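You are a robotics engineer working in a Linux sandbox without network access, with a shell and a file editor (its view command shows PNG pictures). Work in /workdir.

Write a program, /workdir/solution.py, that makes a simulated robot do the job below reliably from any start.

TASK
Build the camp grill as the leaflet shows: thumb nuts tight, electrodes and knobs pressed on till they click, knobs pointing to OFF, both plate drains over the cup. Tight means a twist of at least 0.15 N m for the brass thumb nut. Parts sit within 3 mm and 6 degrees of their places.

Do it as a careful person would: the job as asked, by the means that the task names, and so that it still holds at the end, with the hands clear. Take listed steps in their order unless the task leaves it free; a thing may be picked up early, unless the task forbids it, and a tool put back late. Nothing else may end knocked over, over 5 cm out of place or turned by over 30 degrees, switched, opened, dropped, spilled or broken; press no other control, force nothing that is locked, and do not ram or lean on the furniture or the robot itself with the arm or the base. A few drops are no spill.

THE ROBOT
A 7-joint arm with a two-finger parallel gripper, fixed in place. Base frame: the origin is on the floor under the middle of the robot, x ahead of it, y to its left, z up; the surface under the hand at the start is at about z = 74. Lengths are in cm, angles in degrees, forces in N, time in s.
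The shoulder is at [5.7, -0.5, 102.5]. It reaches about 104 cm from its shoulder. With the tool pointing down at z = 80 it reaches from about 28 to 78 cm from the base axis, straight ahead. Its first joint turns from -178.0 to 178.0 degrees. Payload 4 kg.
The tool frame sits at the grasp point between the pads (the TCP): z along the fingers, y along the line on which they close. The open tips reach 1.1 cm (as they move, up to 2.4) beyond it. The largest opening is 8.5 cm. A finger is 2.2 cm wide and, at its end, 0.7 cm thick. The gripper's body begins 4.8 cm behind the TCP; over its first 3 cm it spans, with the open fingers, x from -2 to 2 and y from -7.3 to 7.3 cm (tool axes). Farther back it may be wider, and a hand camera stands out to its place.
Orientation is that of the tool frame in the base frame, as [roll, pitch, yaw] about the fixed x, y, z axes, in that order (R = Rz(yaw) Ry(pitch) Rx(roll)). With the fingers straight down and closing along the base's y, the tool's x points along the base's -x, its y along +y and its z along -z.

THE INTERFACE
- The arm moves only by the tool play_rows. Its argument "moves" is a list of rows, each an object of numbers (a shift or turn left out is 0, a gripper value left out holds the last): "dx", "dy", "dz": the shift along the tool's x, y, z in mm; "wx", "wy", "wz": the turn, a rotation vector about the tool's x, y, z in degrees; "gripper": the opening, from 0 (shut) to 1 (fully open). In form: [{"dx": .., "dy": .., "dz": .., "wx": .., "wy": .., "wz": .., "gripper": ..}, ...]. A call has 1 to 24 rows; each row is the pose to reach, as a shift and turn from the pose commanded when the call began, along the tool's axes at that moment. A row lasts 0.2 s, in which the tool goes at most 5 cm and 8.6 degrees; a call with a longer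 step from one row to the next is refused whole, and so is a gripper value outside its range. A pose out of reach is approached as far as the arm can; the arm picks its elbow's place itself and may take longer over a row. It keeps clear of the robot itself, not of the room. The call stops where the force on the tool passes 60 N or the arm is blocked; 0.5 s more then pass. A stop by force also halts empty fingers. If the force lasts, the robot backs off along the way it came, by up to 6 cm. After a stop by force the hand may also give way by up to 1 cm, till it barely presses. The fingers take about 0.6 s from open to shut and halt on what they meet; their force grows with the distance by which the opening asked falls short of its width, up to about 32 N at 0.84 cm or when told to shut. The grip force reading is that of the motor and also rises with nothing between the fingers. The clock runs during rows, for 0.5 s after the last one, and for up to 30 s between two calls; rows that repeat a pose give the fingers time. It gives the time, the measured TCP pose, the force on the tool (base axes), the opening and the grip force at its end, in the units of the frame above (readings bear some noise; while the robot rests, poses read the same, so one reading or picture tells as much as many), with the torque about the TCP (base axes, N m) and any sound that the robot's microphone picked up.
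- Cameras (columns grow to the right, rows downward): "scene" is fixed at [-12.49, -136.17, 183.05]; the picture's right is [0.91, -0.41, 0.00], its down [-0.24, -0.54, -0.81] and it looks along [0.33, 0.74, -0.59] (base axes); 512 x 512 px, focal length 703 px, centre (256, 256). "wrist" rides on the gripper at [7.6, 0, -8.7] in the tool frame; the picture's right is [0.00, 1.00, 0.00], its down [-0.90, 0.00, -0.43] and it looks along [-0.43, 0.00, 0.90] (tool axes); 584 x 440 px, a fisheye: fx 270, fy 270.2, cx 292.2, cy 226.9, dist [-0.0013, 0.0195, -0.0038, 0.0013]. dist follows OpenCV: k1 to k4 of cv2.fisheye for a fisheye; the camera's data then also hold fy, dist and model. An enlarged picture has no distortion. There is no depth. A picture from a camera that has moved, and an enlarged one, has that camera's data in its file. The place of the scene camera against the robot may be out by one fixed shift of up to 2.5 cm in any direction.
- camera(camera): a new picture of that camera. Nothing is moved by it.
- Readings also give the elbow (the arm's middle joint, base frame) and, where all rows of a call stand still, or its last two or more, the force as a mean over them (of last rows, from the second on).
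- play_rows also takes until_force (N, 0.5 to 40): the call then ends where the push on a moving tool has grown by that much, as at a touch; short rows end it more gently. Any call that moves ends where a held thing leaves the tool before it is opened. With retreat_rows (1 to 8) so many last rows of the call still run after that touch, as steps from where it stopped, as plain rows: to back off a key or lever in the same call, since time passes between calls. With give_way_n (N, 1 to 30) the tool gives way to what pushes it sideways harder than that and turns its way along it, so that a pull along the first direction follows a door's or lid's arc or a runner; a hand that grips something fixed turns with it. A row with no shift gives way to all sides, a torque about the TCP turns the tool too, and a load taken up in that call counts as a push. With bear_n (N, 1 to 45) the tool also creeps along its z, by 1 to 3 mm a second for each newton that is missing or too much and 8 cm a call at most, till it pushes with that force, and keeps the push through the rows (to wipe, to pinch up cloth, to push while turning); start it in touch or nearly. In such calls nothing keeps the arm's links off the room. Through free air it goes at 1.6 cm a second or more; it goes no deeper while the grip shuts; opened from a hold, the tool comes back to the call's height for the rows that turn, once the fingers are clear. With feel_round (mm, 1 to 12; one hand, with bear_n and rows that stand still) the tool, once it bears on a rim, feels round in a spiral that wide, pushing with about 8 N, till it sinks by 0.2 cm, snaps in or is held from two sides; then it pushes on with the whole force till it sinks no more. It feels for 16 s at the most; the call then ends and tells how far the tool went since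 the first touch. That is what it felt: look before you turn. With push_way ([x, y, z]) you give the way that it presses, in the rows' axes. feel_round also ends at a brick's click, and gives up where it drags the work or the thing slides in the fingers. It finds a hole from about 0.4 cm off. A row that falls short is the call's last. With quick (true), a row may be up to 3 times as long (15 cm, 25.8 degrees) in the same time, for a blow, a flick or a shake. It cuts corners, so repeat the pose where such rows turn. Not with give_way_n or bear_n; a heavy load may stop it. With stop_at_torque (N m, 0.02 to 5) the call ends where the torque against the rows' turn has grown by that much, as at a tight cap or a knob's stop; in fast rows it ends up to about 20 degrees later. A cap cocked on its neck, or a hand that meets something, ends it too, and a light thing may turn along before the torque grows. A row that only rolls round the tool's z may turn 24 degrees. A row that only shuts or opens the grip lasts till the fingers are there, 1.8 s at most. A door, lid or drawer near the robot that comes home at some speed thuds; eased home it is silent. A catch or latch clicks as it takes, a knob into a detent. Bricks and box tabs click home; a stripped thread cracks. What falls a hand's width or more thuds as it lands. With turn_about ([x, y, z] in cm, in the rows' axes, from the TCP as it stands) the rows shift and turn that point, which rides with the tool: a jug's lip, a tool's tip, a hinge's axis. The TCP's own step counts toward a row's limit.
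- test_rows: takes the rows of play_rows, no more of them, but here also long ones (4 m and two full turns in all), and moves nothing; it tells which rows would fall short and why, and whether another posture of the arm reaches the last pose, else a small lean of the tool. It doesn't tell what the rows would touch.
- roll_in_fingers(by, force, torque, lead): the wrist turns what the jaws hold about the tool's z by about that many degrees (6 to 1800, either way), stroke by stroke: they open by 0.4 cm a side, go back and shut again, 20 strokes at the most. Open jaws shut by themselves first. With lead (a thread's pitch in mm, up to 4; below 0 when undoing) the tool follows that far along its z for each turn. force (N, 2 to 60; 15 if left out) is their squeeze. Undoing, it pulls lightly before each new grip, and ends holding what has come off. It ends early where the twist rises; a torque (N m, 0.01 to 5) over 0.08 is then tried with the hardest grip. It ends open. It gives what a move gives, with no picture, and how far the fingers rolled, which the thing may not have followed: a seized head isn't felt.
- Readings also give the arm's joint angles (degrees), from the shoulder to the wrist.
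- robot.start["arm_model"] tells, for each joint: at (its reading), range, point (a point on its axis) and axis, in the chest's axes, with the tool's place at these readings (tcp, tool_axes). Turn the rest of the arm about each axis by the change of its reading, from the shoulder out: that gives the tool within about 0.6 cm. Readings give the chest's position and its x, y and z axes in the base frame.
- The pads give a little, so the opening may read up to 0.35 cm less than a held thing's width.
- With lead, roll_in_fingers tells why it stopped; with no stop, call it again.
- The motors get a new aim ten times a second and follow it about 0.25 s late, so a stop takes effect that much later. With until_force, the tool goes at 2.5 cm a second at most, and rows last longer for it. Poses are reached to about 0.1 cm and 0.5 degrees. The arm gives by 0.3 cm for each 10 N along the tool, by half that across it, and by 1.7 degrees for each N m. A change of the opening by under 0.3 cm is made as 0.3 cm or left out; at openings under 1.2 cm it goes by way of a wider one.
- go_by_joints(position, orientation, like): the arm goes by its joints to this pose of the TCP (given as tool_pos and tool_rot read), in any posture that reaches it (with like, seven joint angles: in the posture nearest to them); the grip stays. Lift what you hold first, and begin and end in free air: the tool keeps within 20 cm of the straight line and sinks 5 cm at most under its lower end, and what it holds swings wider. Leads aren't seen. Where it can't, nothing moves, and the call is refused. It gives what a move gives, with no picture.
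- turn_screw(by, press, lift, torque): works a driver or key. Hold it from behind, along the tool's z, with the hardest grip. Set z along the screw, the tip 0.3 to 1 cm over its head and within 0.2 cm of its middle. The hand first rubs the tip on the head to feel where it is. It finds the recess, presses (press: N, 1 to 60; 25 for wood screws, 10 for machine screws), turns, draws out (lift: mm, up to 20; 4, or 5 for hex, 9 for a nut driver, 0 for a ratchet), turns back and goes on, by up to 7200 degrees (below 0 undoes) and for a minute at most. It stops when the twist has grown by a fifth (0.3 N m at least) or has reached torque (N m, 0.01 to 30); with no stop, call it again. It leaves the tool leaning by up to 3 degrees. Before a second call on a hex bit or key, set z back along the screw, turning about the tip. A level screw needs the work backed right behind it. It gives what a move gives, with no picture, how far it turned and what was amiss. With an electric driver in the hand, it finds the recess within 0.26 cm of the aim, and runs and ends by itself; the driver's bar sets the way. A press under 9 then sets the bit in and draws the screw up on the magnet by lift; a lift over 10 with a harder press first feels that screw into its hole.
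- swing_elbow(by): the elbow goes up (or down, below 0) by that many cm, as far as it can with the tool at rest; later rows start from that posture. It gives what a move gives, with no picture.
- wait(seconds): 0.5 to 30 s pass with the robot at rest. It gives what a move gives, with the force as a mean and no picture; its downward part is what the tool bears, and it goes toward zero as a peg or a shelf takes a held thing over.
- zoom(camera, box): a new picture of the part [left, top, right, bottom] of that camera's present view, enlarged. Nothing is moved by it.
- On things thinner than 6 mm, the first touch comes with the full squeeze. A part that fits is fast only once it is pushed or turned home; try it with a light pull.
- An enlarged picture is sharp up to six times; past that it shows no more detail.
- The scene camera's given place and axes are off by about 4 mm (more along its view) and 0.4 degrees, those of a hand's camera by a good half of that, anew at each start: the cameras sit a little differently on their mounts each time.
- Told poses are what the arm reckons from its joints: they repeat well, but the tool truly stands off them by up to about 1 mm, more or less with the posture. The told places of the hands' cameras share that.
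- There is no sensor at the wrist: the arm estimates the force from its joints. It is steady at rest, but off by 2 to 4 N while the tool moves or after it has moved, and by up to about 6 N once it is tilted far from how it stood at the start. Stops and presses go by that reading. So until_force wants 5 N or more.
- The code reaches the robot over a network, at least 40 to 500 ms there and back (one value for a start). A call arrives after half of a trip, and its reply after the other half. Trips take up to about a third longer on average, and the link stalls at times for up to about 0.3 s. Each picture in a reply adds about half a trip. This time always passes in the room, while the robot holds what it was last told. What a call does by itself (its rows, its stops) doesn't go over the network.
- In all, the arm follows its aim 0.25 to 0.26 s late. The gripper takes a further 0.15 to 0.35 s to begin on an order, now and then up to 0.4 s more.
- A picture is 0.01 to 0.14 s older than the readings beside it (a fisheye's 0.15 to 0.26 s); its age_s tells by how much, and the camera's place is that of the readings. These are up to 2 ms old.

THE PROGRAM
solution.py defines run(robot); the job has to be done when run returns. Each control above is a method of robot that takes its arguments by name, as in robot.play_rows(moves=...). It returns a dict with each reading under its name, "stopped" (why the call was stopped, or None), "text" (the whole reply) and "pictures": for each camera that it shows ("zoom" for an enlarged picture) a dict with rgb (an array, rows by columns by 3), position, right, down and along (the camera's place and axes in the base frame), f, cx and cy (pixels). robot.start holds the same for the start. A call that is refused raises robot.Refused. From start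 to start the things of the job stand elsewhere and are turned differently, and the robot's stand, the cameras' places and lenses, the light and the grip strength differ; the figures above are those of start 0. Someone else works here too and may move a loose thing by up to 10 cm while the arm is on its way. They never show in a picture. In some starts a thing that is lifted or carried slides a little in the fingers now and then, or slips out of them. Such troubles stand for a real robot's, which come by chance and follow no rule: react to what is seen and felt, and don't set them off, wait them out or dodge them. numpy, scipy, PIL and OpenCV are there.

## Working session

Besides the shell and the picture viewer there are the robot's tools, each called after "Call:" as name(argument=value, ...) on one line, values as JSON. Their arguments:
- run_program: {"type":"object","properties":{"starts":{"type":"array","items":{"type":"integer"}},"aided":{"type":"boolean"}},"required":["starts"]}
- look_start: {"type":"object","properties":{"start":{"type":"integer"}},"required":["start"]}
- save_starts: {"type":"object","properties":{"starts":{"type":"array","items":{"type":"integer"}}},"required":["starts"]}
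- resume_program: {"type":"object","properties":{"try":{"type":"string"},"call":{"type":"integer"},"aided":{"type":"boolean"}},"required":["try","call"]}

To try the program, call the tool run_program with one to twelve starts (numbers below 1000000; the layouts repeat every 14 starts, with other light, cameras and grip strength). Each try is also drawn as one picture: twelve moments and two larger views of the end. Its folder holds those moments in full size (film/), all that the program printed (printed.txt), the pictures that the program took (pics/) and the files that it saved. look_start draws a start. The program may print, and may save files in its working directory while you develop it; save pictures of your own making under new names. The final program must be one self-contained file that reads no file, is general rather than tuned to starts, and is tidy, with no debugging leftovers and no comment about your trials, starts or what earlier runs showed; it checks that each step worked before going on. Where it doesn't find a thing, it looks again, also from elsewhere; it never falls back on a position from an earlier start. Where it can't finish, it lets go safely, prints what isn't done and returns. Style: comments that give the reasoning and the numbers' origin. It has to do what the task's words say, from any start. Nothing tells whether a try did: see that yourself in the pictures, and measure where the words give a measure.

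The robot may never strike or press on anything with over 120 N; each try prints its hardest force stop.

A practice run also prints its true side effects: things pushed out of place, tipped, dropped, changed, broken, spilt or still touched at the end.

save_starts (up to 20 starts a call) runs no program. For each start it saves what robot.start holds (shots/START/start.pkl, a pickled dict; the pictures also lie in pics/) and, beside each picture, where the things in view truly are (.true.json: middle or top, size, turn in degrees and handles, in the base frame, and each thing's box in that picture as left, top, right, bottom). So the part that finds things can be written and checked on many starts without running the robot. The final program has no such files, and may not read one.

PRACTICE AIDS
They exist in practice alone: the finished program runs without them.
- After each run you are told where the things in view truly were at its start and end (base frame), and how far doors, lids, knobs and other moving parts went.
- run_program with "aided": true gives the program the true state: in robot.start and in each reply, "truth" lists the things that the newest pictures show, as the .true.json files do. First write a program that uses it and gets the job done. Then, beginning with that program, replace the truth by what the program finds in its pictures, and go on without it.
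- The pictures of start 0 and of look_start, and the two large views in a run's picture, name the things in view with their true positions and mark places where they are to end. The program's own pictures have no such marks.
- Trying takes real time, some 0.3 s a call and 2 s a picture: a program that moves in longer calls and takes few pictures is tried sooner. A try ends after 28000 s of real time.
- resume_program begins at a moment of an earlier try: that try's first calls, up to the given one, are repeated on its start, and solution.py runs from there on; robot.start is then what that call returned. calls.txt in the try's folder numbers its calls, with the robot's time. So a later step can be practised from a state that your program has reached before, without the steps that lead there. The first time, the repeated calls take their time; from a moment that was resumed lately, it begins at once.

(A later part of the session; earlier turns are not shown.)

```bash
cd /workdir; sed -n 1,330p src/i_job.py
```

```text
# ---------------------------------------------------------------- getting about, and looking

def calibrate(shape, T, pictures):
    """Finds the wrist camera's error on its mount, along with the pose of a shape seen with the hand turned several ways."""
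    freedom = np.diag([0.3, 0.3, 0.3, 0, 0, 1])[[0, 1, 2, 5]]
    spread = np.r_[np.ones(4), [0.2] * 3, [0.2] * 3]  # the mount is off by some 3 mm and 0.25 degrees in all
    mount, so_far = np.eye(4), np.zeros(10)
    for width in (6, 4, 2.5, 1.6, 1.3, 1.3):
        pivot = apply(T, shape.middle)
        found = [Edges(shape, T, picture, 0.5, 1500) for picture in pictures]
        jacobians = [np.c_[e.motion(pivot) @ freedom.T, -e.motion(e.picture.eye) @ in_axes(e.picture.pose, np.eye(6)).T] for e in found]
        step = settle(found, jacobians, spread, 0 * spread, so_far, (width, width, 0.8 * width, 0.8 * width))
        so_far += step
        T, mount = moved(T, step[:4] @ freedom, pivot), mount @ moved(np.eye(4), step[4:], np.zeros(3))
        for picture in pictures:
            picture.mount = mount
    return T, mount


def around(points, margin):
    """The corners of an upright box round these points."""
    points = np.reshape(points, (-1, 3))
    return np.array(list(itertools.product(*zip(points.min(0) - margin, points.max(0) + margin))))


TABLE = 74.0  # the table's height as told, used until it is measured
WHOLE_TABLE = (-40, -100), (120, 110)
# What a part may be mistaken for from afar: itself with its ends swapped, or a burner on the table for one in its cradle.
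DOUBLES = {'electrode': [turned(np.eye(4), rot(EY, 180), 0.9 * EZ)], 'knob': [flat_pose(0, 0, 0, 180)],
           'burner': [pose(rot(EX, 4 * s), 0.58 * s * EZ) for s in (-1, 1)],
           **{kind: [flat_pose(0, 1.23, 0, 180)] for kind in ('flat plate', 'ribbed plate')}}


class Scout:
    """Moves the hand about the table, with or without a load, and keeps the picture of the world up to date."""

    def __init__(self, robot):
        self.arm = Arm(robot)
        self.model = self.arm.model
        self.mishaps = Trouble, robot.Refused, ValueError  # the last comes from fits to pictures that show too little
        self.world = None
        self.held = self.in_hand = None  # the part in the fingers, and its pose in the tool's frame

    def load(self):
        return np.zeros((0, 3)) if self.held is None else apply(self.in_hand, thing_cloud(self.held.kind))

    def hover(self, T, opening, least=HOVER):
        """The pose over T at which the hand and its load are 1.5 cm clear of all that is below."""
        points = np.r_[WRIST_CLOUD, finger_cloud(round(opening, 1)), self.load()]
        return shifted(T, EZ * max(least, min(14, 1.6 - self.world.relief(self.held).above(apply(T, points), 1.6))))

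    def in_reach(self, T):
        """T itself, or else the nearest pose at its height that the arm can take."""
        outward = towards(heading(T[:3, 3] - self.model.column))
        poses = [shifted(T, by * outward) for by in sorted(range(-12, 7), key=abs)]
        return next((other for other in poses if self.model.ease(other) > 0), T)

    def travel(self, T, opening=None):
        path = route(self.model, self.world.relief(self.held), self.arm.pose, self.in_reach(T), max(self.arm.width, opening or 0), self.load())
        self.arm.follow(path, 1.0 if self.held is None else 0.5, opening)
        self.arm.raise_elbow()

    def rise(self, least):
        """Straight up till the hand is clear, as far as the arm reaches."""
        poses = [between(self.arm.pose, self.hover(self.arm.pose, self.arm.width, least), t) for t in np.linspace(1, 0, 15)]
        self.arm.go(next((T for T in poses if self.model.ease(T) > -5), poses[-1]), 0.4, strict=False)

    def swing(self, polar):
        """A move by the joints, high over all that stands on the table; a wide one is split, as it has to stay near a straight line."""
        here = self.model.polar(self.arm.pose)
        for v in np.linspace(here, polar, int(abs(polar[0] - here[0]) / 70) + 2)[1:]:
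            for further in (0, 7, 14):  # with the elbow further ahead there is more room round the robot's own stand
                try:
                    self.arm.reset(self.model.from_polar(v + (0, further, 0, 0, 0, 0)))
                    break
                except self.arm.robot.Refused:
                    log('refused', v, further, sys.exc_info()[1])
                    continue

    def stand_by(self):
        """To a high pose with the elbow well ahead; with the elbow over the shoulder, rows of poses can wind the first joint to its stop."""
        self.swing([self.model.polar(self.arm.pose)[0], 48, TABLE + 30, 0, 0, 0])

    def locate(self, thing, T, pictures, freedom, pivot=None):
        """Fits a thing to fresh pictures, minding that the hand and the things near it hide some of it."""
        if self.held:
            self.held.pose = self.arm.pose @ self.in_hand
        others = [(other.shape, other.pose, 0.03) for other in self.world.things
                  if other not in thing.parts and np.linalg.norm((other.middle - T[:3, 3])[:2]) < 15 + other.shape.radius]
        for picture in pictures:
            picture.blockers[1:] = others
        return fit(thing.shape, T, pictures, freedom, pivot)

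    def locate_widening(self, thing, T, pictures, freedoms, pivot=None, good=0.45):
        """Tries the wider of two freedoms only where the narrow one fits poorly; in a good fit half or more of the edges show."""
        narrow = self.locate(thing, T, pictures, freedoms[0], pivot)
        wide = self.locate(thing, T, pictures, freedoms[1], pivot) if narrow[1] < good else narrow
        return wide if wide[1] > narrow[1] + 0.05 else narrow

    def locate_along(self, thing, found, pictures, freedom, pivot=None):
        """Long edges fit anywhere along their length, so a fit of a long thing is also tried further on, in steps that it can bridge."""
        way = found[0][:3, np.ptp(thing.shape.corners, axis=0).argmax()]
        starts = [shifted(found[0], by * way) for by in (-3.6, -2.4, -1.2, 1.2, 2.4, 3.6) if thing.shape.radius > 4]
        slid = max((self.locate(thing, T, pictures, freedom, pivot) for T in starts), key=lambda x: x[1], default=found)
        return slid if slid[1] > found[1] + 0.05 else found

    def pictures_of(self, thing):
        """A close picture from where the hand is. A guard is edge on from there, so a second one is taken from its side."""
        pictures = [self.arm.look(around(thing.corners, 1.5 if 'plate' in thing.kind else 0.8))]
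        if 'guard' in thing.kind:
            side = thing.pose[:3, 1] * np.sign(thing.pose[:2, 1] @ (self.model.column - thing.middle)[:2])
            self.travel(self.hover(shifted(self.arm.pose, 7 * side * [1, 1, 0]), self.arm.width, 0))
            pictures.append(self.arm.look(around(thing.corners, 0.8)))
        return pictures

    def sweep(self, middle):
        """Eight pictures in a fan round this bearing, by turns of the near and of the far half of the table."""
        pictures = []
        for i, bearing in enumerate(np.linspace(-63, 63, 8) * (1 if self.model.polar(self.arm.pose)[0] < middle else -1)):
            self.swing([middle + bearing, *((38, TABLE + 33, 0, 0), (52, TABLE + 33, 0, -25))[i % 2], 0])
            pictures.append(self.arm.look())
        return pictures

    def survey(self):
        """Finds the box, calibrates the camera on it, and lists the kit."""
        arm, start = self.arm, self.arm.robot.start
        pictures = [Picture(data) for data in start['pictures'].values()]
        first = Overview(pictures, *WHOLE_TABLE, TABLE, wood_colour(pictures[:1])).candidates('box', 1)
        here = self.model.polar(arm.pose)
        middle = heading(first[0][1][:3, 3] - self.model.column) if first else here[0]
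        self.swing([here[0], 42, TABLE + 36, 0, 0, 70 * np.sign(start['joint angles'][6])])
        pictures = []
        for bearing in (middle, middle + 27, middle - 27):
            pictures += self.sweep(bearing)
            wood = wood_colour(pictures)
            score, box = (recognise(Overview(pictures, *WHOLE_TABLE, TABLE, wood), 'box', 1) or [(0, None)])[0]
            if score > LIKELY['box']:
                break
        else:
            raise Trouble('the fire box is not to be seen')
        box.pose = fit(box.shape, box.pose, best_views(pictures, box, 4), np.diag([0.4, 0.4, 0.8, 0, 0, 1])[[0, 1, 2, 5]])[0]
        self.calibrate(box)
        for picture in pictures:
            picture.mount = arm.mount
        overview = Overview(pictures, *WHOLE_TABLE, box.pose[2, 3], wood)
        self.world = World(box, wood, overview)
        self.world.take_stock(overview)
        self.stand_by()

    def calibrate(self, box):
        arm, middle, pictures = self.arm, apply(box.pose, (0, 0, 5)), []
        bearing = heading(middle - self.model.column)
        for turn, lean in ((-120, 0), (0, -25), (120, 0), (0, 0)):
            R = rot(EZ, bearing) @ rot(EY, lean) @ hand_down(turn)
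            eye = middle - (36 if lean else 33) * R @ rot(EY, -12) @ EZ  # 12 degrees off the tool's axis is the middle of the free view
            self.swing(self.model.polar(pose(R, eye - R @ arm.camera[:3, 3])))
            pictures.append(arm.look(box.corners))
        box.pose = fit(box.shape, box.pose, pictures, on_table(0.3, 1))[0]
        box.pose, arm.mount = calibrate(box.shape, box.pose, pictures)
        # The box, seen from afar, tells best how the camera is turned; the pads, close by and in a known place, where it sits.
        arm.grip(3.0)
        pads = pads_shape(arm.width)
        picture = arm.look(apply(arm.pose, pads.corners))
        picture.blockers = []
        T, shown = fit(pads, arm.pose, [picture], np.diag([0.2, 0.2, 0.2, 0, 0, 0])[:3], keep=lambda p: (p[:, 0] > 0.6) | (abs(p[:, 1]) < 1.75))
        if shown > 0.3:
            error = (inv(arm.pose) @ T)[:3, 3]
            arm.mount, box.pose = shifted(arm.mount, -error @ arm.camera[:3, :3]), shifted(box.pose, error[2] * EZ)
        log('mount', arm.mount[:3, 3], rotvec(arm.mount), 'paderr', (inv(arm.pose) @ T)[:3, 3], shown, 'box', box.pose[:3, 3], heading(box.pose[:3, 0]))

    def views(self, point, span, back=0.0):
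        """Three pictures of all within `span` of a point: from over it, and from either side and further `back`; the less span, the closer."""
        bearing, reach = self.model.polar(pose(hand_down(0), point))[:2]
        pictures = []
        for side in (-1, 0, 1):
            radius = np.clip(reach - 7 - back * abs(side), 28, 62)
            T = self.model.from_polar([bearing + side * np.degrees((4 + 0.4 * span) / (radius + 7)), radius, point[2] + 5 + 0.9 * span, 0,
                                       -np.clip(1.2 * (reach - radius), 0, 40), 0])
            self.travel(self.hover(T, FULL_OPENING, 0), FULL_OPENING)
            pictures.append(self.arm.look(np.concatenate([circle(*point[:2], point[2] + z, span) for z in (-1, 2)])))
        return pictures

    def examine(self, thing, span=1.5):
        """Finds how a part lies that may lie any way, from three close pictures, which it returns; if it is not there, it is struck off."""
        world = self.world
        standing = thing.kind in GUARDS and abs(thing.pose[2, 1]) < 0.5  # it may be edge on to three views in a line
        pictures = self.views(thing.middle, thing.shape.radius + span, 7 * standing)
        world.lose(thing)
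        evidence, seen = (search(thing.kind, pictures, world, thing.middle, span, thing.pose) or [(0, thing)])[0]
        log('examine', thing.kind, evidence, seen.middle, seen.middle - thing.middle, 'tilt', angle(seen.pose[:3, 2], EZ))
        # A part scores 0.3 or more, even half hidden, and clutter about 0.1; where a look or a grab came to nothing, more is asked.
        if evidence < 0.2 + 0.06 * world.doubt(seen):
            world.misses.append(thing.middle)
            raise Trouble(f'the {thing.kind} is not where it was')
        thing.pose = steadied(seen)
        world.things.append(thing)
        return pictures

    def look_round(self, kind, point):
        """The likeliest few places of a part within about 15 cm of a point."""
        point, likely = np.r_[point[:2], self.world.level + 1], []
        for evidence, thing in search(kind, self.views(point, 17), self.world, point, 15):
            log('wide', kind, point[:2], evidence, thing.middle)
            if evidence > 0.09 + 0.15 * self.world.doubt(thing) and all(np.linalg.norm(thing.middle - other.middle) > 2 for other in likely):
                likely.append(thing)
        return likely[:3]

    def look_over(self, kind, aside):
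        """Takes stock of the whole table again, from other places than before; returns what is new of a kind."""
        world, known = self.world, self.world.all(kind)
        self.travel(self.model.from_polar([self.model.polar(self.arm.pose)[0], 46, TABLE + 33, 0, 0, 0]), FULL_OPENING)
        pictures = self.sweep(heading(world.box.middle - self.model.column) + aside)
        self.stand_by()
        world.take_stock(Overview(pictures, *WHOLE_TABLE, world.level, world.wood))
        new = [thing for thing in world.all(kind) if thing not in known]
        world.things = [thing for thing in world.things if thing not in new]
        return new

    def muster(self, kind):
        """Hunts while a part of this kind is missing: patch by patch, ever further from where it was lost, and twice over the whole table."""
        world = self.world
        patches = [world.lost.get(kind, world.box.middle)]
        distances = np.linalg.norm((world.bare - patches[0])[:, :2], axis=1)
        for i in np.argsort(distances) if world.lacks(kind) else ():
            if np.linalg.norm((patches - world.bare[i])[:, :2], axis=1).min() > min(24, 10 + distances[i] / 4):
                patches.append(world.bare[i])
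        looks = [(self.look_round, point) for point in patches]
        first = int(kind in world.lost)
        for look, where in looks[:first] + [(self.look_over, 9)] + looks[first:8] + [(self.look_over, -9)] + looks[8:]:
            for thing in (self.attempt(look, kind, where) or []) if world.lacks(kind) else ():
                if world.lacks(kind):
                    thing.fallen, thing.mishaps = True, world.doubt(thing)
                    world.things.append(thing)
                    self.attempt(self.examine, thing)
        if world.lacks(kind):
            raise Trouble(f'a {kind} is not to be found')

    def attempt(self, look, *arguments):
        """Takes a look that may come to nothing."""
        try:
            return look(*arguments)
        except self.mishaps:
            log('no luck', sys.exc_info()[1])
            return None

    def find_box(self):
        box = self.world.box
        pictures = self.views(box.middle, 22)
        for score, seen in recognise(Overview(pictures, box.middle - 32, box.middle + 32, self.world.level, self.world.wood), 'box', 1):
            log('box again', score, (seen.pose - box.pose)[:3, 3])
            if score > LIKELY['box']:
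                self.world.shift(box, fit(self.world.assembly(box).shape, seen.pose, pictures, on_table(0.4, 2))[0])

    def inspect(self, thing):
        """Looks closely at a thing where it is thought to rest, and corrects its pose."""
        world, pictures = self.world, self.pictures_of(thing)
        freedom, starts = thing.freedom(0.35, 10 if thing.shape.radius < 3 else 2), [thing.pose]
        if thing.middle[2] < world.level + 1.8:
            doubles = [thing.pose @ T for T in DOUBLES.get(thing.kind, ())]
            starts += [T for T in doubles if 0.5 < apply(T, thing.shape.middle)[2] - world.level < 1.8]
        elif thing.kind in PEGS:
            freedom = np.r_[freedom, [(0, 0, 0.2, 0, 0, 0)]]
        fits = [self.locate(thing, T, pictures, freedom) for T in starts]
        # A plate's outline is nearly the same both ways round, so its drain lip has to decide.
        signs = [signs_shown(Thing(thing.kind, T), coloured(pictures, world.wood)) if 'plate' in thing.kind else 1 for T, _ in fits]
        T, shown = fits[np.argmax(np.multiply(signs, [shown for _, shown in fits]))]
        log('fits', [shown for _, shown in fits], signs)
        T, shown = self.locate_along(thing, (T, shown), pictures, freedom)
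        log('inspect', thing.kind, (T - thing.pose)[:3, 3], rotvec(T @ inv(thing.pose)), shown)
        # A thing that has been found again in the same place is there, however faint its edges.
        if shown < (0.22 if world.doubt(thing) else 0.35):
            world.misses.append(thing.middle)
            raise Trouble(f'the {thing.kind} is not where it was')
        thing.pose = T
        # A full cradle hardly shows from afar; but a burner that lies high tells where it is, but for which of two notches.
        if thing.kind == 'burner' and 1.2 < thing.middle[2] - world.level < 1.8:
            world.things = [other for other in world.things if other.kind != 'cradle']
            cradle = Thing('cradle', flat_pose(*T[:2, 3], world.level, heading(T[:3, 0])))
            fits = [self.locate(cradle, cradle.pose @ flat_pose(x, -1.66, 0), pictures, on_table(0.15, 0.5)) for x in (-2.5, 2.5)]
            log('cradle', [(T[:2, 3], shown) for T, shown in fits])
            cradle.pose = max(fits, key=lambda x: x[1])[0]
            world.things.append(cradle)

    def sight(self, base, local, picture):
        """Measures the box or the block round a place on it, with the arm as it stands now; returns where that place is."""
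        place = base.pose @ local
        spreads = (0.15, 0.15, 0.05, 0, 0, 0.15 if base.kind == 'box' else 1.5), (0.7, 0.7, 0.05, 0, 0, 2.5)
        narrow, wide = (np.diag(x)[[0, 1, 2, 5]] for x in spreads)
        # With so many parallel edges, even a wrong fit may reach 0.55.
        T, shown = self.locate_widening(self.world.assembly(base), base.pose, [picture], [narrow, wide], place[:3, 3], 0.65)
        log('sight', (T @ local - place)[:3, 3], rotvec(inv(base.pose) @ T)[2], shown)
        if shown < 0.22:
            self.world.misses.append(base.middle)
            raise Trouble(f'the {base.kind} is not where it was')
        if not near(T @ local, place, 0.3, 1):  # more than the arm's own errors: it has been pushed
            self.world.shift(base, T)
        # The parts have some play in the box, so the last word is with its own edges.
        return self.locate(base, T, [picture], 0.5 * narrow, place[:3, 3])[0] @ local


# ---------------------------------------------------------------- the job

# For each part: how far over its place it first meets the box, and the most by which it may stand proud once it is in.
# Nuts rest on their thread, and electrodes and knobs on their catch; each limit lies half way to the lowest wrong landing.
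# A guard that has entered its clips may be askew in the fingers, and rights itself once it is let go.
SEATING = {'burner': (1.6, 0.35), 'nut': (1.2, 0.95), 'electrode': (1.3, 0.6), 'tent': (0.6, 0.3), 'knob': (1.4, 0.85), 'cup': (2.1, 0.6),
           'flat plate': (0.8, 0.4), 'ribbed plate': (0.8, 0.4), 'back guard': (2.0, 1.6), 'side guard': (2.0, 1.6)}
# The fits have about 1 mm of play a side, so aims 1.2 mm apart cannot all miss.
NUDGES = [(0, 0)] * 2 + [tuple(r * towards(a)[:2]) for r, turns in ((0.12, (90, 270, 0, 180)), (0.22, range(45, 405, 45))) for a in turns]
PEGS = ('nut', 'electrode', 'knob')
PITCH = 0.08  # of the studs' M5 thread
TRIES = 10
# How far a part may be turned in the fingers about the tool's axes (degrees): the pads fix two of the turns of most.
TWIST = {'burner': (1, 3, 0.7), 'nut': (1, 3, 6), 'flat plate': (4, 2, 0.5), 'ribbed plate': (4, 2, 0.5),
         'back guard': (0.2, 0.7, 0.3), 'side guard': (0.2, 0.7, 0.3)}


class Job(Scout):
    def __init__(self, robot):
        super().__init__(robot)
        self.move = None  # the move under way
        self.target = None  # the part that it is for
        self.homes = {}  # where those of the wooden stands stood that have been moved
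        self.sag = 0.0

    # ---- taking

    def close_on(self, thing, grasp, aside=np.zeros(3)):
```

```bash
cd /workdir; sed -n 330,727p src/i_job.py
```

```text
    def close_on(self, thing, grasp, aside=np.zeros(3)):
        """Comes down round a thing, or else to one side of it and then in, and grips it."""
        arm, T = self.arm, thing.pose @ grasp.pose
        self.travel(self.hover(shifted(T, aside), FULL_OPENING, HOVER - aside[2]), grasp.gap)
        # A heavy plate needs the whole height of its wall in the grip: there the pads go on till they touch.
        deeper, way = 0.5 * ('plate' in thing.kind), unit(-aside) if aside.any() else -EZ
        short = arm.touch(shifted(T, aside)) if aside.any() else 0
        if short < 0.3:
            short = arm.touch(shifted(T, deeper * way)) - deeper
        log('down', short, (arm.pose - T)[:3, 3])
        if short > 0.3:
            raise Trouble(f'the fingers met something on their way to the {thing.kind}')
        missed_by = (inv(arm.pose) @ T)[:3, 3] * (1, 0, 1)
        arm.grip(0)
        log('width', arm.width, arm.reply['gripper_force'])
        if abs(arm.width - grasp.width) > min(0.2 + 0.1 * grasp.width, 0.45, 0.7 * grasp.width if arm.width < grasp.width else 1):
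            self.world.misses += [thing.middle] * (arm.width < 0.1)
            raise Trouble(f'the fingers missed the {thing.kind}')
        arm.holding, self.held, self.in_hand, self.sag = arm.width, thing, shifted(inv(grasp.pose), missed_by), 0.0

    def take(self, thing, goal):
        """Picks a thing up for the first move toward its goal."""
        seen_from = None
        for _ in range(3):
            moves = plan(self.world, self.model, thing, goal)[1]
            if not moves:
                raise Trouble(f'the hand cannot get at the {thing.kind}')
            self.move, thing.pose = moves[0], moves[0].start
            T = thing.pose @ self.move.grasp.pose
            if seen_from is not None and near(T, seen_from, 2, 20):
                break
            log('take', thing.kind, [GRASPS[thing.kind].index(m.grasp) for m in moves], self.model.polar(T), '->', self.model.polar(self.move.end @ self.move.grasp.pose))
            self.travel(self.hover(T, FULL_OPENING), FULL_OPENING)
            seen_from = T
            self.inspect(thing)
        self.close_on(thing, self.move.grasp)

    def draw(self, thing, path, opening, share):
        """Presses on a thing and draws it along, by about a share of the hand's way; then sees where it has got to."""
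        arm = self.arm
        self.world.strokes.append((thing.middle, (path[-1] - path[0])[:3, 3]))
        self.travel(self.hover(path[0], opening, 4), opening)
        arm.touch(shifted(path[0], -EZ), 6, 0.3)
        start = arm.pose
        arm.drag(path)
        log('drawn', opening, self.model.polar(path[0]), (path[-1] - path[0])[:3, 3], rotvec(path[-1] @ inv(path[0])), 'got', (arm.pose - start)[:3, 3], rotvec(arm.pose @ inv(start)), brief(arm))
        thing.pose, thing.mishaps = between(thing.pose, arm.pose @ inv(start) @ thing.pose, share), thing.mishaps + 1
        by = (arm.pose - start)[:3, 3] * (1, 1, 0)
        far = np.linalg.norm(by)
        self.rise(4)
        pictures = self.examine(thing, 1.5 + (1.05 - share) * far)
        # The wooden stands are light, so one that the thing lay on or against may have gone some of the way with it.
        for stand in self.world.loose(STANDS):
            if np.linalg.norm(stand.middle - thing.middle) < stand.shape.radius + thing.shape.radius + far:
                starts = [shifted(stand.pose, t * by) @ flat_pose(0, 0, 0, turn)
                          for t in np.linspace(0, 1, int(far / 3) + 2) for turn in (0, -22, 22)]
                T, shown = max((self.locate(stand, T, pictures, on_table(1.0, 8)) for T in starts), key=lambda x: x[1])
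                log('stand', stand.kind, (T - stand.pose)[:2, 3], rotvec(T @ inv(stand.pose))[2], shown)
                if shown > 0.45 and not near(T, stand.pose, 0.4, 3):
                    self.homes.setdefault(stand.kind, stand.pose)
                    self.world.shift(stand, T)

    def take_fallen(self, thing, goal):
        """Picks up a part that may lie any way; one that the hand cannot get round is first drawn into the open."""
        world = self.world
        self.examine(thing)
        for _ in range(9 if thing.kind in GUARDS else 4):
            moves = plan(world, self.model, thing, goal)[1] or righting(world, self.model, thing)
            if moves:
                self.move, thing.pose = moves[0], moves[0].start
                T = thing.pose @ self.move.grasp.pose
                log('take fallen', thing.kind, type(self.move.grasp).__name__, self.move.grasp.width, self.model.polar(T), '->', self.model.polar(self.move.end @ self.move.grasp.pose), 'tilt', angle(self.move.end[:3, 2], EZ))
                return self.close_on(thing, self.move.grasp, -RUN_UP * T[:3, 2])
            towing = thing.kind in GUARDS and Towing(world, self.model, thing, goal)
            path = towing and towing.stretch()
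            if path:
                self.draw(thing, path, FULL_OPENING, 1.0)
            else:
                self.draw(thing, shove(world, self.model, thing, towing), 0.0, 0.5)
        raise Trouble(f'the hand cannot get at the {thing.kind}')

    def lift(self):
        """Lifts the held part clear; returns False if it does not give to a light pull."""
        heavy = 'plate' in self.held.kind  # a plate weighs 5 N
        start = self.arm.aim
        if self.arm.touch(shifted(start, 1.5 * EZ), 14 if heavy else 8, 0.4) > 0.6:
            self.arm.touch(start)
            return False
        self.rise(1.5)
        if heavy:
            self.weigh_up(self.arm.look(self.held_points()))
            self.rise(0)
        return True

    # ---- bringing

    def held_points(self):
        return apply(self.arm.pose @ self.in_hand, self.held.shape.corners)

    def weigh_up(self, picture, deeper=0.015):
        """Measures how the held part sits in the fingers: it may have slid along the pads, or turned between them."""
        thing, arm = self.held, self.arm
        pinch = np.array([0, 0, tip(arm.holding) - 0.8])
        if 'plate' in thing.kind:
            # A plate sags till its wall, 1.55 cm of which is in the grip, has wedged the pads apart.
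            sag = np.degrees(max(0, arm.width - arm.holding) / 1.45)
            side = np.sign(apply(self.in_hand, thing.shape.middle)[1])
            self.in_hand, self.sag = turned(self.in_hand, rot(EX, side * (sag - self.sag)), pinch), sag
        # One picture tells depth only by size, to about 1 mm; the height at which the part was taken is better known.
        twist, lean = np.array(TWIST.get(thing.kind, (1, 3, 0.7))), np.hypot(*(self.move.start @ self.move.grasp.pose)[:2, 2])
        freedoms = [in_axes(arm.pose, np.diag(x)) for x in ([0.2, 0.04, deeper + 0.1 * lean, *twist], [0.6, 0.08, 0.4, *3 * twist])]
        guard, pivot = thing.kind in GUARDS, apply(arm.pose, pinch)
        T, shown = self.locate_widening(thing, arm.pose @ self.in_hand, [picture], freedoms, pivot, 0.75 if guard else 0.45)
        if guard:
            T, shown = self.locate_along(thing, (T, shown), [picture], 1.5 * freedoms[0], pivot)
        log('in hand', apply(inv(arm.pose) @ T @ inv(self.in_hand), pinch) - pinch, rotvec(inv(arm.pose) @ T @ inv(self.in_hand)), shown, self.sag)
        if shown > 0.25:
            self.in_hand = inv(arm.pose) @ T

    def tool_for(self, place, above=0.0):
        return shifted(place @ inv(self.in_hand), above * EZ)

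    def let_go(self, aside=np.zeros(3)):
        arm, thing = self.arm, self.held
        thing.pose, self.held = arm.pose @ self.in_hand, None
        arm.grip(arm.width + self.move.grasp.gap - self.move.grasp.width)
        if aside.any():
            arm.go(shifted(arm.pose, aside), 0.2)
        self.rise(4)

    def seat(self, place, base):
        """Lowers the held part into its place; where it lands on a rim, it measures again and tries a little to one side."""
        arm, kind = self.arm, self.held.kind
        (entry, proud), local = SEATING[kind], inv(base.pose) @ place
        # Right over its slot, a guard would hide the clips. It also comes in higher, as it may have slid down the 2 cm of the pads
        # that hold it, which does not show edge on.
        outward = (kind in GUARDS) * (1.8 * EZ + 2.5 * place[:3, 1] * np.sign(place[:2, 1] @ (place[:2, 3] - base.middle[:2])))
        clear, beyond = entry + 0.5 + outward[2], 0.5 if base.kind == 'block' else 0.8
        for attempt, nudge in enumerate(NUDGES):
            arm.touch(shifted(self.tool_for(place, entry + 0.8), outward), 8)
            picture = arm.look(around(np.r_[self.held_points(), apply(place, self.held.shape.corners)], 1.5))
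            self.weigh_up(picture, 0.1 if attempt else 0.015)
            place = self.sight(base, local, picture)
            aim = place @ flat_pose(*nudge, 0)
            arm.go(self.tool_for(aim, clear), 0.2)
            log('aim', nudge, (arm.pose - self.tool_for(aim))[:3, 3], rotvec(arm.pose @ inv(self.tool_for(aim))))
            arm.clicked = False
            height = arm.touch(self.tool_for(aim, -beyond), 5, 0.25) - beyond
            borne = arm.reply['stopped'] and height > 0.15 - beyond
            log('landed', height, (arm.pose - self.tool_for(aim))[:2, 3], brief(arm))
            # A small part is held right over its hole, so it stands the push with which the hand feels round for that.
            if kind in PEGS and proud < height < entry + 0.35:
                arm.play([arm.aim] * 2, bear_n=9, feel_round=3, push_way=(-arm.aim[2, :3]).tolist())
                log('felt', (arm.pose - self.tool_for(aim))[:3, 3], brief(arm), arm.reply['text'].splitlines()[-1])
                off = (arm.pose - self.tool_for(aim))[:3, 3]
                height, aim = off[2], shifted(aim, off * (1, 1, 0))
                borne = np.linalg.norm(off[:2]) < 0.4  # further out than the spiral reaches, it has slid off the rim
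            if height < proud and (borne or base.kind == 'block'):
                return aim
            arm.go(shifted(arm.aim, (clear - height) * EZ), 0.2)
        raise Trouble(f'the {kind} does not go into its place')

    def press_home(self):
        """Presses ever harder till the catch is heard; push fits take up to 30 N."""
        arm = self.arm
        for force in (10, 15, 21, 30):
            if not arm.clicked:
                start = arm.aim
                if not arm.push(shifted(start, -1.6 * EZ), force, 0.12):
                    arm.go(start, 0.1)
                log('press', force, brief(arm))
        return arm.clicked

    def screw_on(self):
        """Runs the nut down in half turns till it is tight."""
        arm, nut = self.arm, self.held
        nut.pose, self.held = arm.pose @ self.in_hand, None
        centred = pose(hand_down(heading(arm.pose[:3, 0])), nut.pose[:3, 3] + (tip(2.1) + 0.95) * EZ)
        first = self.model.polar(centred)[5] - 90  # half turns from here lie in the middle of the last joint's range
        rolled = total = 0.0

        def roll(by, lead=0.0, **options):
            # Faster than 11 degrees a row, the last joint lags and the elbow swings out to make up for it.
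            nonlocal rolled
            turns = np.linspace(0, by, int(abs(by) / 11) + 2)[1:]
            rows = [arm.aim @ flat_pose(0, 0, lead * turn / 360, turn) for turn in turns]
            goal = centred @ flat_pose(0, 0, PITCH * total / 360, rolled + by)
            stopped = arm.play(rows + [goal] * 2 * (lead == 0), **options)['stopped']
            rolled += by + wrap(heading((inv(goal) @ arm.pose)[:3, 0]))
            return stopped

        def resists():
            # The twist reading is too rough for 0.15 N m. But the lobes wedge the pads apart only from 0.25 N m on,
            # even in a weak grip, and that shows plainly in the opening.
            widths = [arm.width]
            while len(widths) < 4 or (len(widths) < 9 and np.ptp(widths[-4:]) > 0.04):
                roll(8, PITCH)
                widths.append(arm.width)
                log('probe', brief(arm))
                if widths[-1] > min(widths) + 0.1:
                    return True
            return False

        while total < 3600:  # the thread has six turns
            arm.grip(3.2)
            roll(60 * round((first - rolled) / 60))  # back by whole lobes
            arm.grip(0)
            before = rolled
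            stopped = roll(180, PITCH, stop_at_torque=0.25)
            log('stroke', total + rolled - before, brief(arm), arm.reply['joint angles'][2], (arm.pose - centred)[:3, 3])
            if (stopped or total > 1700) and resists():
                log('tight', total + rolled - before)
                arm.grip(3.2)
                self.rise(4)
                return True
            total += rolled - before
            nut.pose[2, 3] = arm.pose[2, 3] - tip(2.1) - 0.95
        raise Trouble('the nut does not get tight')

    def bring(self):
        """Carries the held part to the end of its move and sets it down there, still holding it."""
        arm, (_, _, place, base) = self.arm, self.move
        self.travel(self.hover(self.tool_for(place), arm.width, 4))
        if base is None:
            arm.touch(self.tool_for(place, 1.2))
            self.weigh_up(arm.look(around(self.held_points(), 0.8)))
            arm.touch(self.tool_for(place, 1.0), 6, 0.1)
            arm.touch(self.tool_for(place, -0.15), 5, 0.25)
        else:
            self.move = self.move._replace(end=self.seat(place, base))

    def sits(self, thing, local):
        """Checks by eye that a part that was let go has stayed in its place."""
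        self.travel(self.hover(self.arm.pose, FULL_OPENING, 0), FULL_OPENING)
        pictures = self.pictures_of(thing)
        goal = self.sight(self.world.box, local, pictures[-1])
        spread = np.diag([0.2, 0.2, 0.25, 3, 3, 2])
        T, shown = self.locate_widening(thing, goal, pictures, [spread, 3 * spread])
        thing.pose = self.world.box.pose @ local @ inv(goal) @ T
        log('check', thing.kind, (inv(goal) @ T)[:3, 3], rotvec(inv(goal) @ T), shown, support([Edges(thing.shape, T, pictures[-1], 0)]))
        # The black sheets are seen less exactly; but a guard that misses a clip is 2 cm high at that end, and a plate on its foot 0.8 cm.
        risen = (apply(T, thing.shape.corners) - apply(goal, thing.shape.corners))[:, 2]
        if thing.kind in GUARDS:
            # One that has tipped over in its own plane looks much the same edge on; from its side, a true fit shows 0.6 of its edges or more.
            if near(goal, T, 1.1, 7) and abs(risen.mean()) < 0.55 and support([Edges(thing.shape, T, pictures[-1], 0)]) > 0.38:
                return True
            thing.pose = self.world.box.pose @ local
        elif shown > 0.22:
            return near(goal, T, 0.6, 4) and risen.max() < 0.62 if 'plate' in thing.kind else near(goal, T, 0.33, 5)
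        raise Trouble(f'the {thing.kind} has not stayed in its place')

    def stands(self, guard, local):
        """The same check for a guard, which is also stood up if it has toppled across the 2 mm of play in its clips.

        Toppled, it leans by 4.7 degrees, with its top 5.5 mm out and its middle nearly 3. Jaws that stop just short of its faces
        bring its top back over its foot, and a little further each time that it falls back.
        """
        beyond = 0.0
        for tries_left in reversed(range(5)):
            self.sits(guard, local)
            end = self.world.box.pose @ local
            out = apply(inv(upright(end)) @ guard.pose, 8 * EZ)[1]
            if not tries_left or (angle(guard.pose[:3, 2], EZ) < 2.8 and abs(out) < 0.42):
                break
            beyond -= 0.09 * np.sign(out)
            T = shifted(end @ self.move.grasp.pose, 7 * (EZ - end[:3, 2]) + beyond * end[:3, 1])
            self.travel(self.hover(T, FULL_OPENING, 4), 2.6)
            if self.arm.touch(T) < 0.3:
                self.arm.grip(0.45)
                log('stood', brief(self.arm))
                self.arm.grip(2.6)
            self.rise(4)
        return True

    def fit_part(self, thing, place):
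        """Brings a part to its place in the grill, in as many moves as that takes, and fastens it."""
        world = self.world
        for _ in range(8):
            goal = world.box.pose @ place
            (self.take_fallen if thing.fallen else self.take)(thing, goal)
            local = inv(world.box.pose) @ self.move.end
            # A part that is on its stud, socket or stem after a mishap may be fast there already.
            fast = not self.lift()
            if not fast:
                self.bring()
            elif thing.kind not in PEGS or np.linalg.norm((thing.pose - goal)[:3, 3]) > 1.2:
                self.let_go()
                raise Trouble(f'the {thing.kind} is stuck')
            elif thing.kind == 'knob':  # it has left OFF, and its stem with it
                self.arm.go(self.tool_for(self.move.end), 0.1)
            end, base = self.move[2:]
            if base is world.box and thing.kind == 'nut':
                done = self.screw_on()
            else:
                done = fast or base is world.box and (thing.kind not in PEGS or self.press_home())
                self.let_go(-RUN_UP * self.arm.pose[:3, 2] * (thing.fallen and base is None))
            thing.pose = shifted(end, (base.pose[2, 3] + BLOCK_TOP - end[2, 3]) * EZ) if base and base.kind == 'block' else end
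            thing.fallen &= base is None
            if done and (thing.kind in ('nut', 'electrode') or (self.stands if thing.kind in GUARDS else self.sits)(thing, local)):
                thing.placed = True
                return
        raise Trouble(f'the {thing.kind} will not stay in its place')

    # ---- the wooden stands

    def slide(self, stand, move):
        """Drags a stand over the table, with the guards that may be in it."""
        self.move, stand.pose = move, move.start
        self.travel(self.hover(stand.pose @ move.grasp.pose, FULL_OPENING), FULL_OPENING)
        self.inspect(stand)
        start = stand.pose
        self.homes.setdefault(stand.kind, start)
        back = -0.8 * start[:3, 1] * (stand.kind == 'rack')  # the fingers come down short of the guard, which leans
        self.close_on(stand, move.grasp, back)
        short = self.arm.touch(self.tool_for(move.end, 0.15), 15)
        log('slid', short, brief(self.arm))
        self.let_go(back)
        end, stand.pose = stand.pose, start
        self.world.shift(stand, flat_pose(*end[:2, 3], self.world.level, heading(end[:3, 0])))
        if short > 1.5:
            raise Trouble(f'the {stand.kind} met something on its way')

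    def put_back(self, kind):
        """Returns a stand to within half of the 5 cm and 30 degrees by which a thing may be out of place."""
        stand = self.target = self.world.all(kind)[0]
        for _ in range(5):
            if any(near(stand.pose @ T, self.homes[kind], 2.5, 15) for T in HALF_TURNS):
                return
            self.slide(stand, way_home(self.world, self.model, stand, self.homes[kind]))
            self.inspect(stand)
        raise Trouble(f'the {kind} does not get back to its place')

    # ---- the steps, and what to do when one goes wrong

    def free_hand(self):
        """Returns a held part to where it was taken from, or else lowers it onto what is below; then backs off."""
        arm = self.arm
        if arm.holding and self.held:
            try:
                self.move = self.move._replace(end=self.move.start, base=None)
                self.lift()
                self.bring()
            except self.mishaps:
                if arm.holding:
                    arm.touch(shifted(arm.pose, (self.world.level - self.held_points()[:, 2].min()) * EZ))
        if self.held and arm.holding:
            self.let_go()
        elif self.held:
            self.held.pose = arm.pose @ self.in_hand
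            if self.held.kind in KIT:
                self.world.lose(self.held)
            self.held = None
        arm.grip(max(arm.width + 0.9, 2.2))
        self.rise(HOVER)
        if abs(arm.reply['joint angles'][2]) > 50 or self.model.ease(arm.pose) < 0:
            self.rise(TABLE + 30 - arm.pose[2, 3])
            self.stand_by()

    def persist(self, kinds, action, *arguments):
        """Carries out an action on parts of these kinds; after a mishap it frees the hand, looks again and starts afresh."""
        world = self.world
        for tries_left in reversed(range(TRIES)):
            for kind in kinds:
                self.muster(kind)
            self.target, doubt = None, world.doubt(world.box)
            try:
                return action(*arguments)
            except self.mishaps:
                log('TROUBLE', sys.exc_info()[1], brief(self.arm))
                if not tries_left:
                    raise
                self.attempt(self.free_hand)
                if self.target:
                    self.target.fallen, self.target.mishaps = True, self.target.mishaps + 1
                if world.doubt(world.box) > doubt:
                    self.attempt(self.find_box)

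    def fill_one(self, places):
        """Fits a part to one of these places, and strikes that off."""
        world = self.world
        pairs = pair_up(world, self.model, places)
        # A guard can only be drawn out straight up, so a rack beyond that reach is slid nearer.
        if any(cost >= 99 and thing in world.racked() for cost, thing, _ in pairs) and not any(thing.fallen for _, thing, _ in pairs):
            rack = world.all('rack')[0]
            self.slide(rack, nearer_place(world, self.model, rack, world.racked()))
            pairs = pair_up(world, self.model, places)

        def rank(pair):
            # A fallen part may be in the way. Else the easiest goes first and makes room for its neighbour; but only the first plate
            # has both side walls free, and the long guard and then the far one are best carried while no other is up in between.
            cost, thing, i = pair
            far = np.linalg.norm((world.box.pose @ places[i][1] - thing.pose)[:2, 3])
            order = -far if thing.kind in GUARDS else -cost if 'plate' in thing.kind else cost
            return not thing.fallen, cost >= 99, thing.kind != 'back guard', order

        _, self.target, i = min(pairs, key=rank)
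        self.fit_part(self.target, places[i][1])
        del places[i]
```

```bash
cd /workdir; grep -n "def holds" -A48 src/h_fallen.py; grep -n "def upright" -A8 src/*.py; grep -n "def plan" -A50 src/f_plans.py | head -90; sed -n 1,200p probe_part.py | grep -n -i "blind\|SEATING" 
```

```text
src/a_geometry.py:98:def upright(T):
src/a_geometry.py-99-    return pose(align(T[:3, 2], EZ) @ T[:3, :3], T[:3, 3])
src/a_geometry.py-100-
src/a_geometry.py-101-
src/a_geometry.py-102-def hand_down(camera_heading):
src/a_geometry.py-103-    """Tool axes with the fingers straight down and the camera on the side of this heading."""
src/a_geometry.py-104-    x = towards(camera_heading)
src/a_geometry.py-105-    return np.c_[x, np.cross(-EZ, x), -EZ]
src/a_geometry.py-106-
122:def plan(world, model, thing, goal):
123-    """The cheapest chain of moves that brings a thing to its goal, as (cost, moves); each move costs 6 by itself."""
124-    relief = world.relief(thing)
125-    here, there = holds(model, relief, thing.kind, thing.pose, fallen=thing.fallen), holds(model, relief, thing.kind, goal, True)
126-
127-    def joined(so_far, taken, set_down, base):
128-        cost, i = min(((taken[i][0] + set_down[i][0] + 6, i) for i in taken if i in set_down), default=(np.inf, None))
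129-        return so_far[0] + cost, [] if i is None else so_far[1] + [Move(GRASPS[thing.kind][i], taken[i][1], set_down[i][1], base)]
130-
131-    def cheapest(chains):
132-        return min(chains, key=lambda chain: chain[0])
133-
134-    best = joined((0, []), here, there, world.box)
135-    if best[0] > 13 and here and there:
136-        stops = [(holds(model, relief, thing.kind, T), base) for T, base in resting_places(world, model, relief, thing)]
137-        once = [joined((0, []), here, *stop) for stop in stops]
138-        twice = [cheapest(joined(chain, before[0], *stop) for chain, before in zip(once, stops)) for stop in stops]
139-        best = cheapest([best] + [joined(chain, stop[0], there, world.box) for chain, stop in zip(once + twice, stops * 2)])
140-    return best if np.isfinite(best[0]) else (np.inf, [])
141-
142-
143-def pair_up(world, model, places):
144-    """Pairs the loose parts of a step with its open places, as (cost, part, index of the place); 99 stands for no way."""
145-    loose = world.loose(dict(places))
146-    costs = {(thing, i): min(99, plan(world, model, thing, world.box.pose @ T)[0])
147-             for thing in loose for i, (kind, T) in enumerate(places) if thing.kind == kind}
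148-    pairings = [[(costs.get((thing, i), 999), thing, i) for i, thing in enumerate(order)] for order in itertools.permutations(loose, len(places))]
149-    return sorted(min(pairings, key=lambda pairs: sum(pair[0] for pair in pairs)), key=lambda pair: pair[0])
150-
151-
152-def nearer_place(world, model, rack, guards):
153-    """The shortest clear slide that keeps the rack on the table and lets the hand reach all of its guards, as a move."""
154-    relief = world.relief(rack, *guards)
155-    here = holds(model, relief, 'rack', rack.pose, True)
156-    points = np.concatenate([apply(thing.pose, thing_cloud(thing.kind)) for thing in [rack] + guards]) + 0.1 * EZ
157-    home = heading(model.column - rack.middle)
158-    slides = itertools.product(range(6, 27, 2), range(-75, 76, 15), range(-45, 46, 15))
159-    for far, way, turn in sorted(slides, key=lambda x: x[0] + abs(x[2]) / 4 + abs(x[1]) / 50):
160-        T = shifted(turned(rack.pose, rot(EZ, turn), rack.middle), far * towards(home + way))
161-        if world.on_table(apply(T, rack.shape.corners), -1).all() and \
162-                all(any(model.ease(shifted(T @ inv(rack.pose) @ upright(guard.pose) @ half @ grasp.pose, HOVER * EZ)) > 0
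163-                        for grasp in GRASPS[guard.kind][:3] for half in HALF_TURNS) for guard in guards[::-1]) and \
164-                all(relief.above(apply(between(rack.pose, T, t) @ inv(rack.pose), points), 1.6) > 0 for t in np.linspace(0.3, 1, 8)):
165-            there = holds(model, relief, 'rack', T)
166-            for i in sorted(here, key=lambda i: here[i][0]):
167-                if i in there:
168-                    return Move(GRASPS['rack'][i], here[i][1], T @ inv(rack.pose) @ here[i][1], None)
169-    raise Trouble('the rack cannot be brought into reach')
170-
171-
172-def way_home(world, model, stand, home):
121:    b=getattr(self,'bias',0); self.bias=0; self.blind=bool(b)
125:_weigh=Job.weigh_up; PROUD=dict(SEATING)
127:    before=self.in_hand; _weigh(self,picture,*a); k=self.held.kind; SEATING[k]=PROUD[k]
128:    if getattr(self,'blind',0) and 'B' in CFG.get(START,CFG.get('*'))[1]:
129:        d=(self.in_hand-before)[:3,3]; self.in_hand=shifted(self.in_hand,-d*(1,0,1)); SEATING[k]=(2.0,3.0)
```

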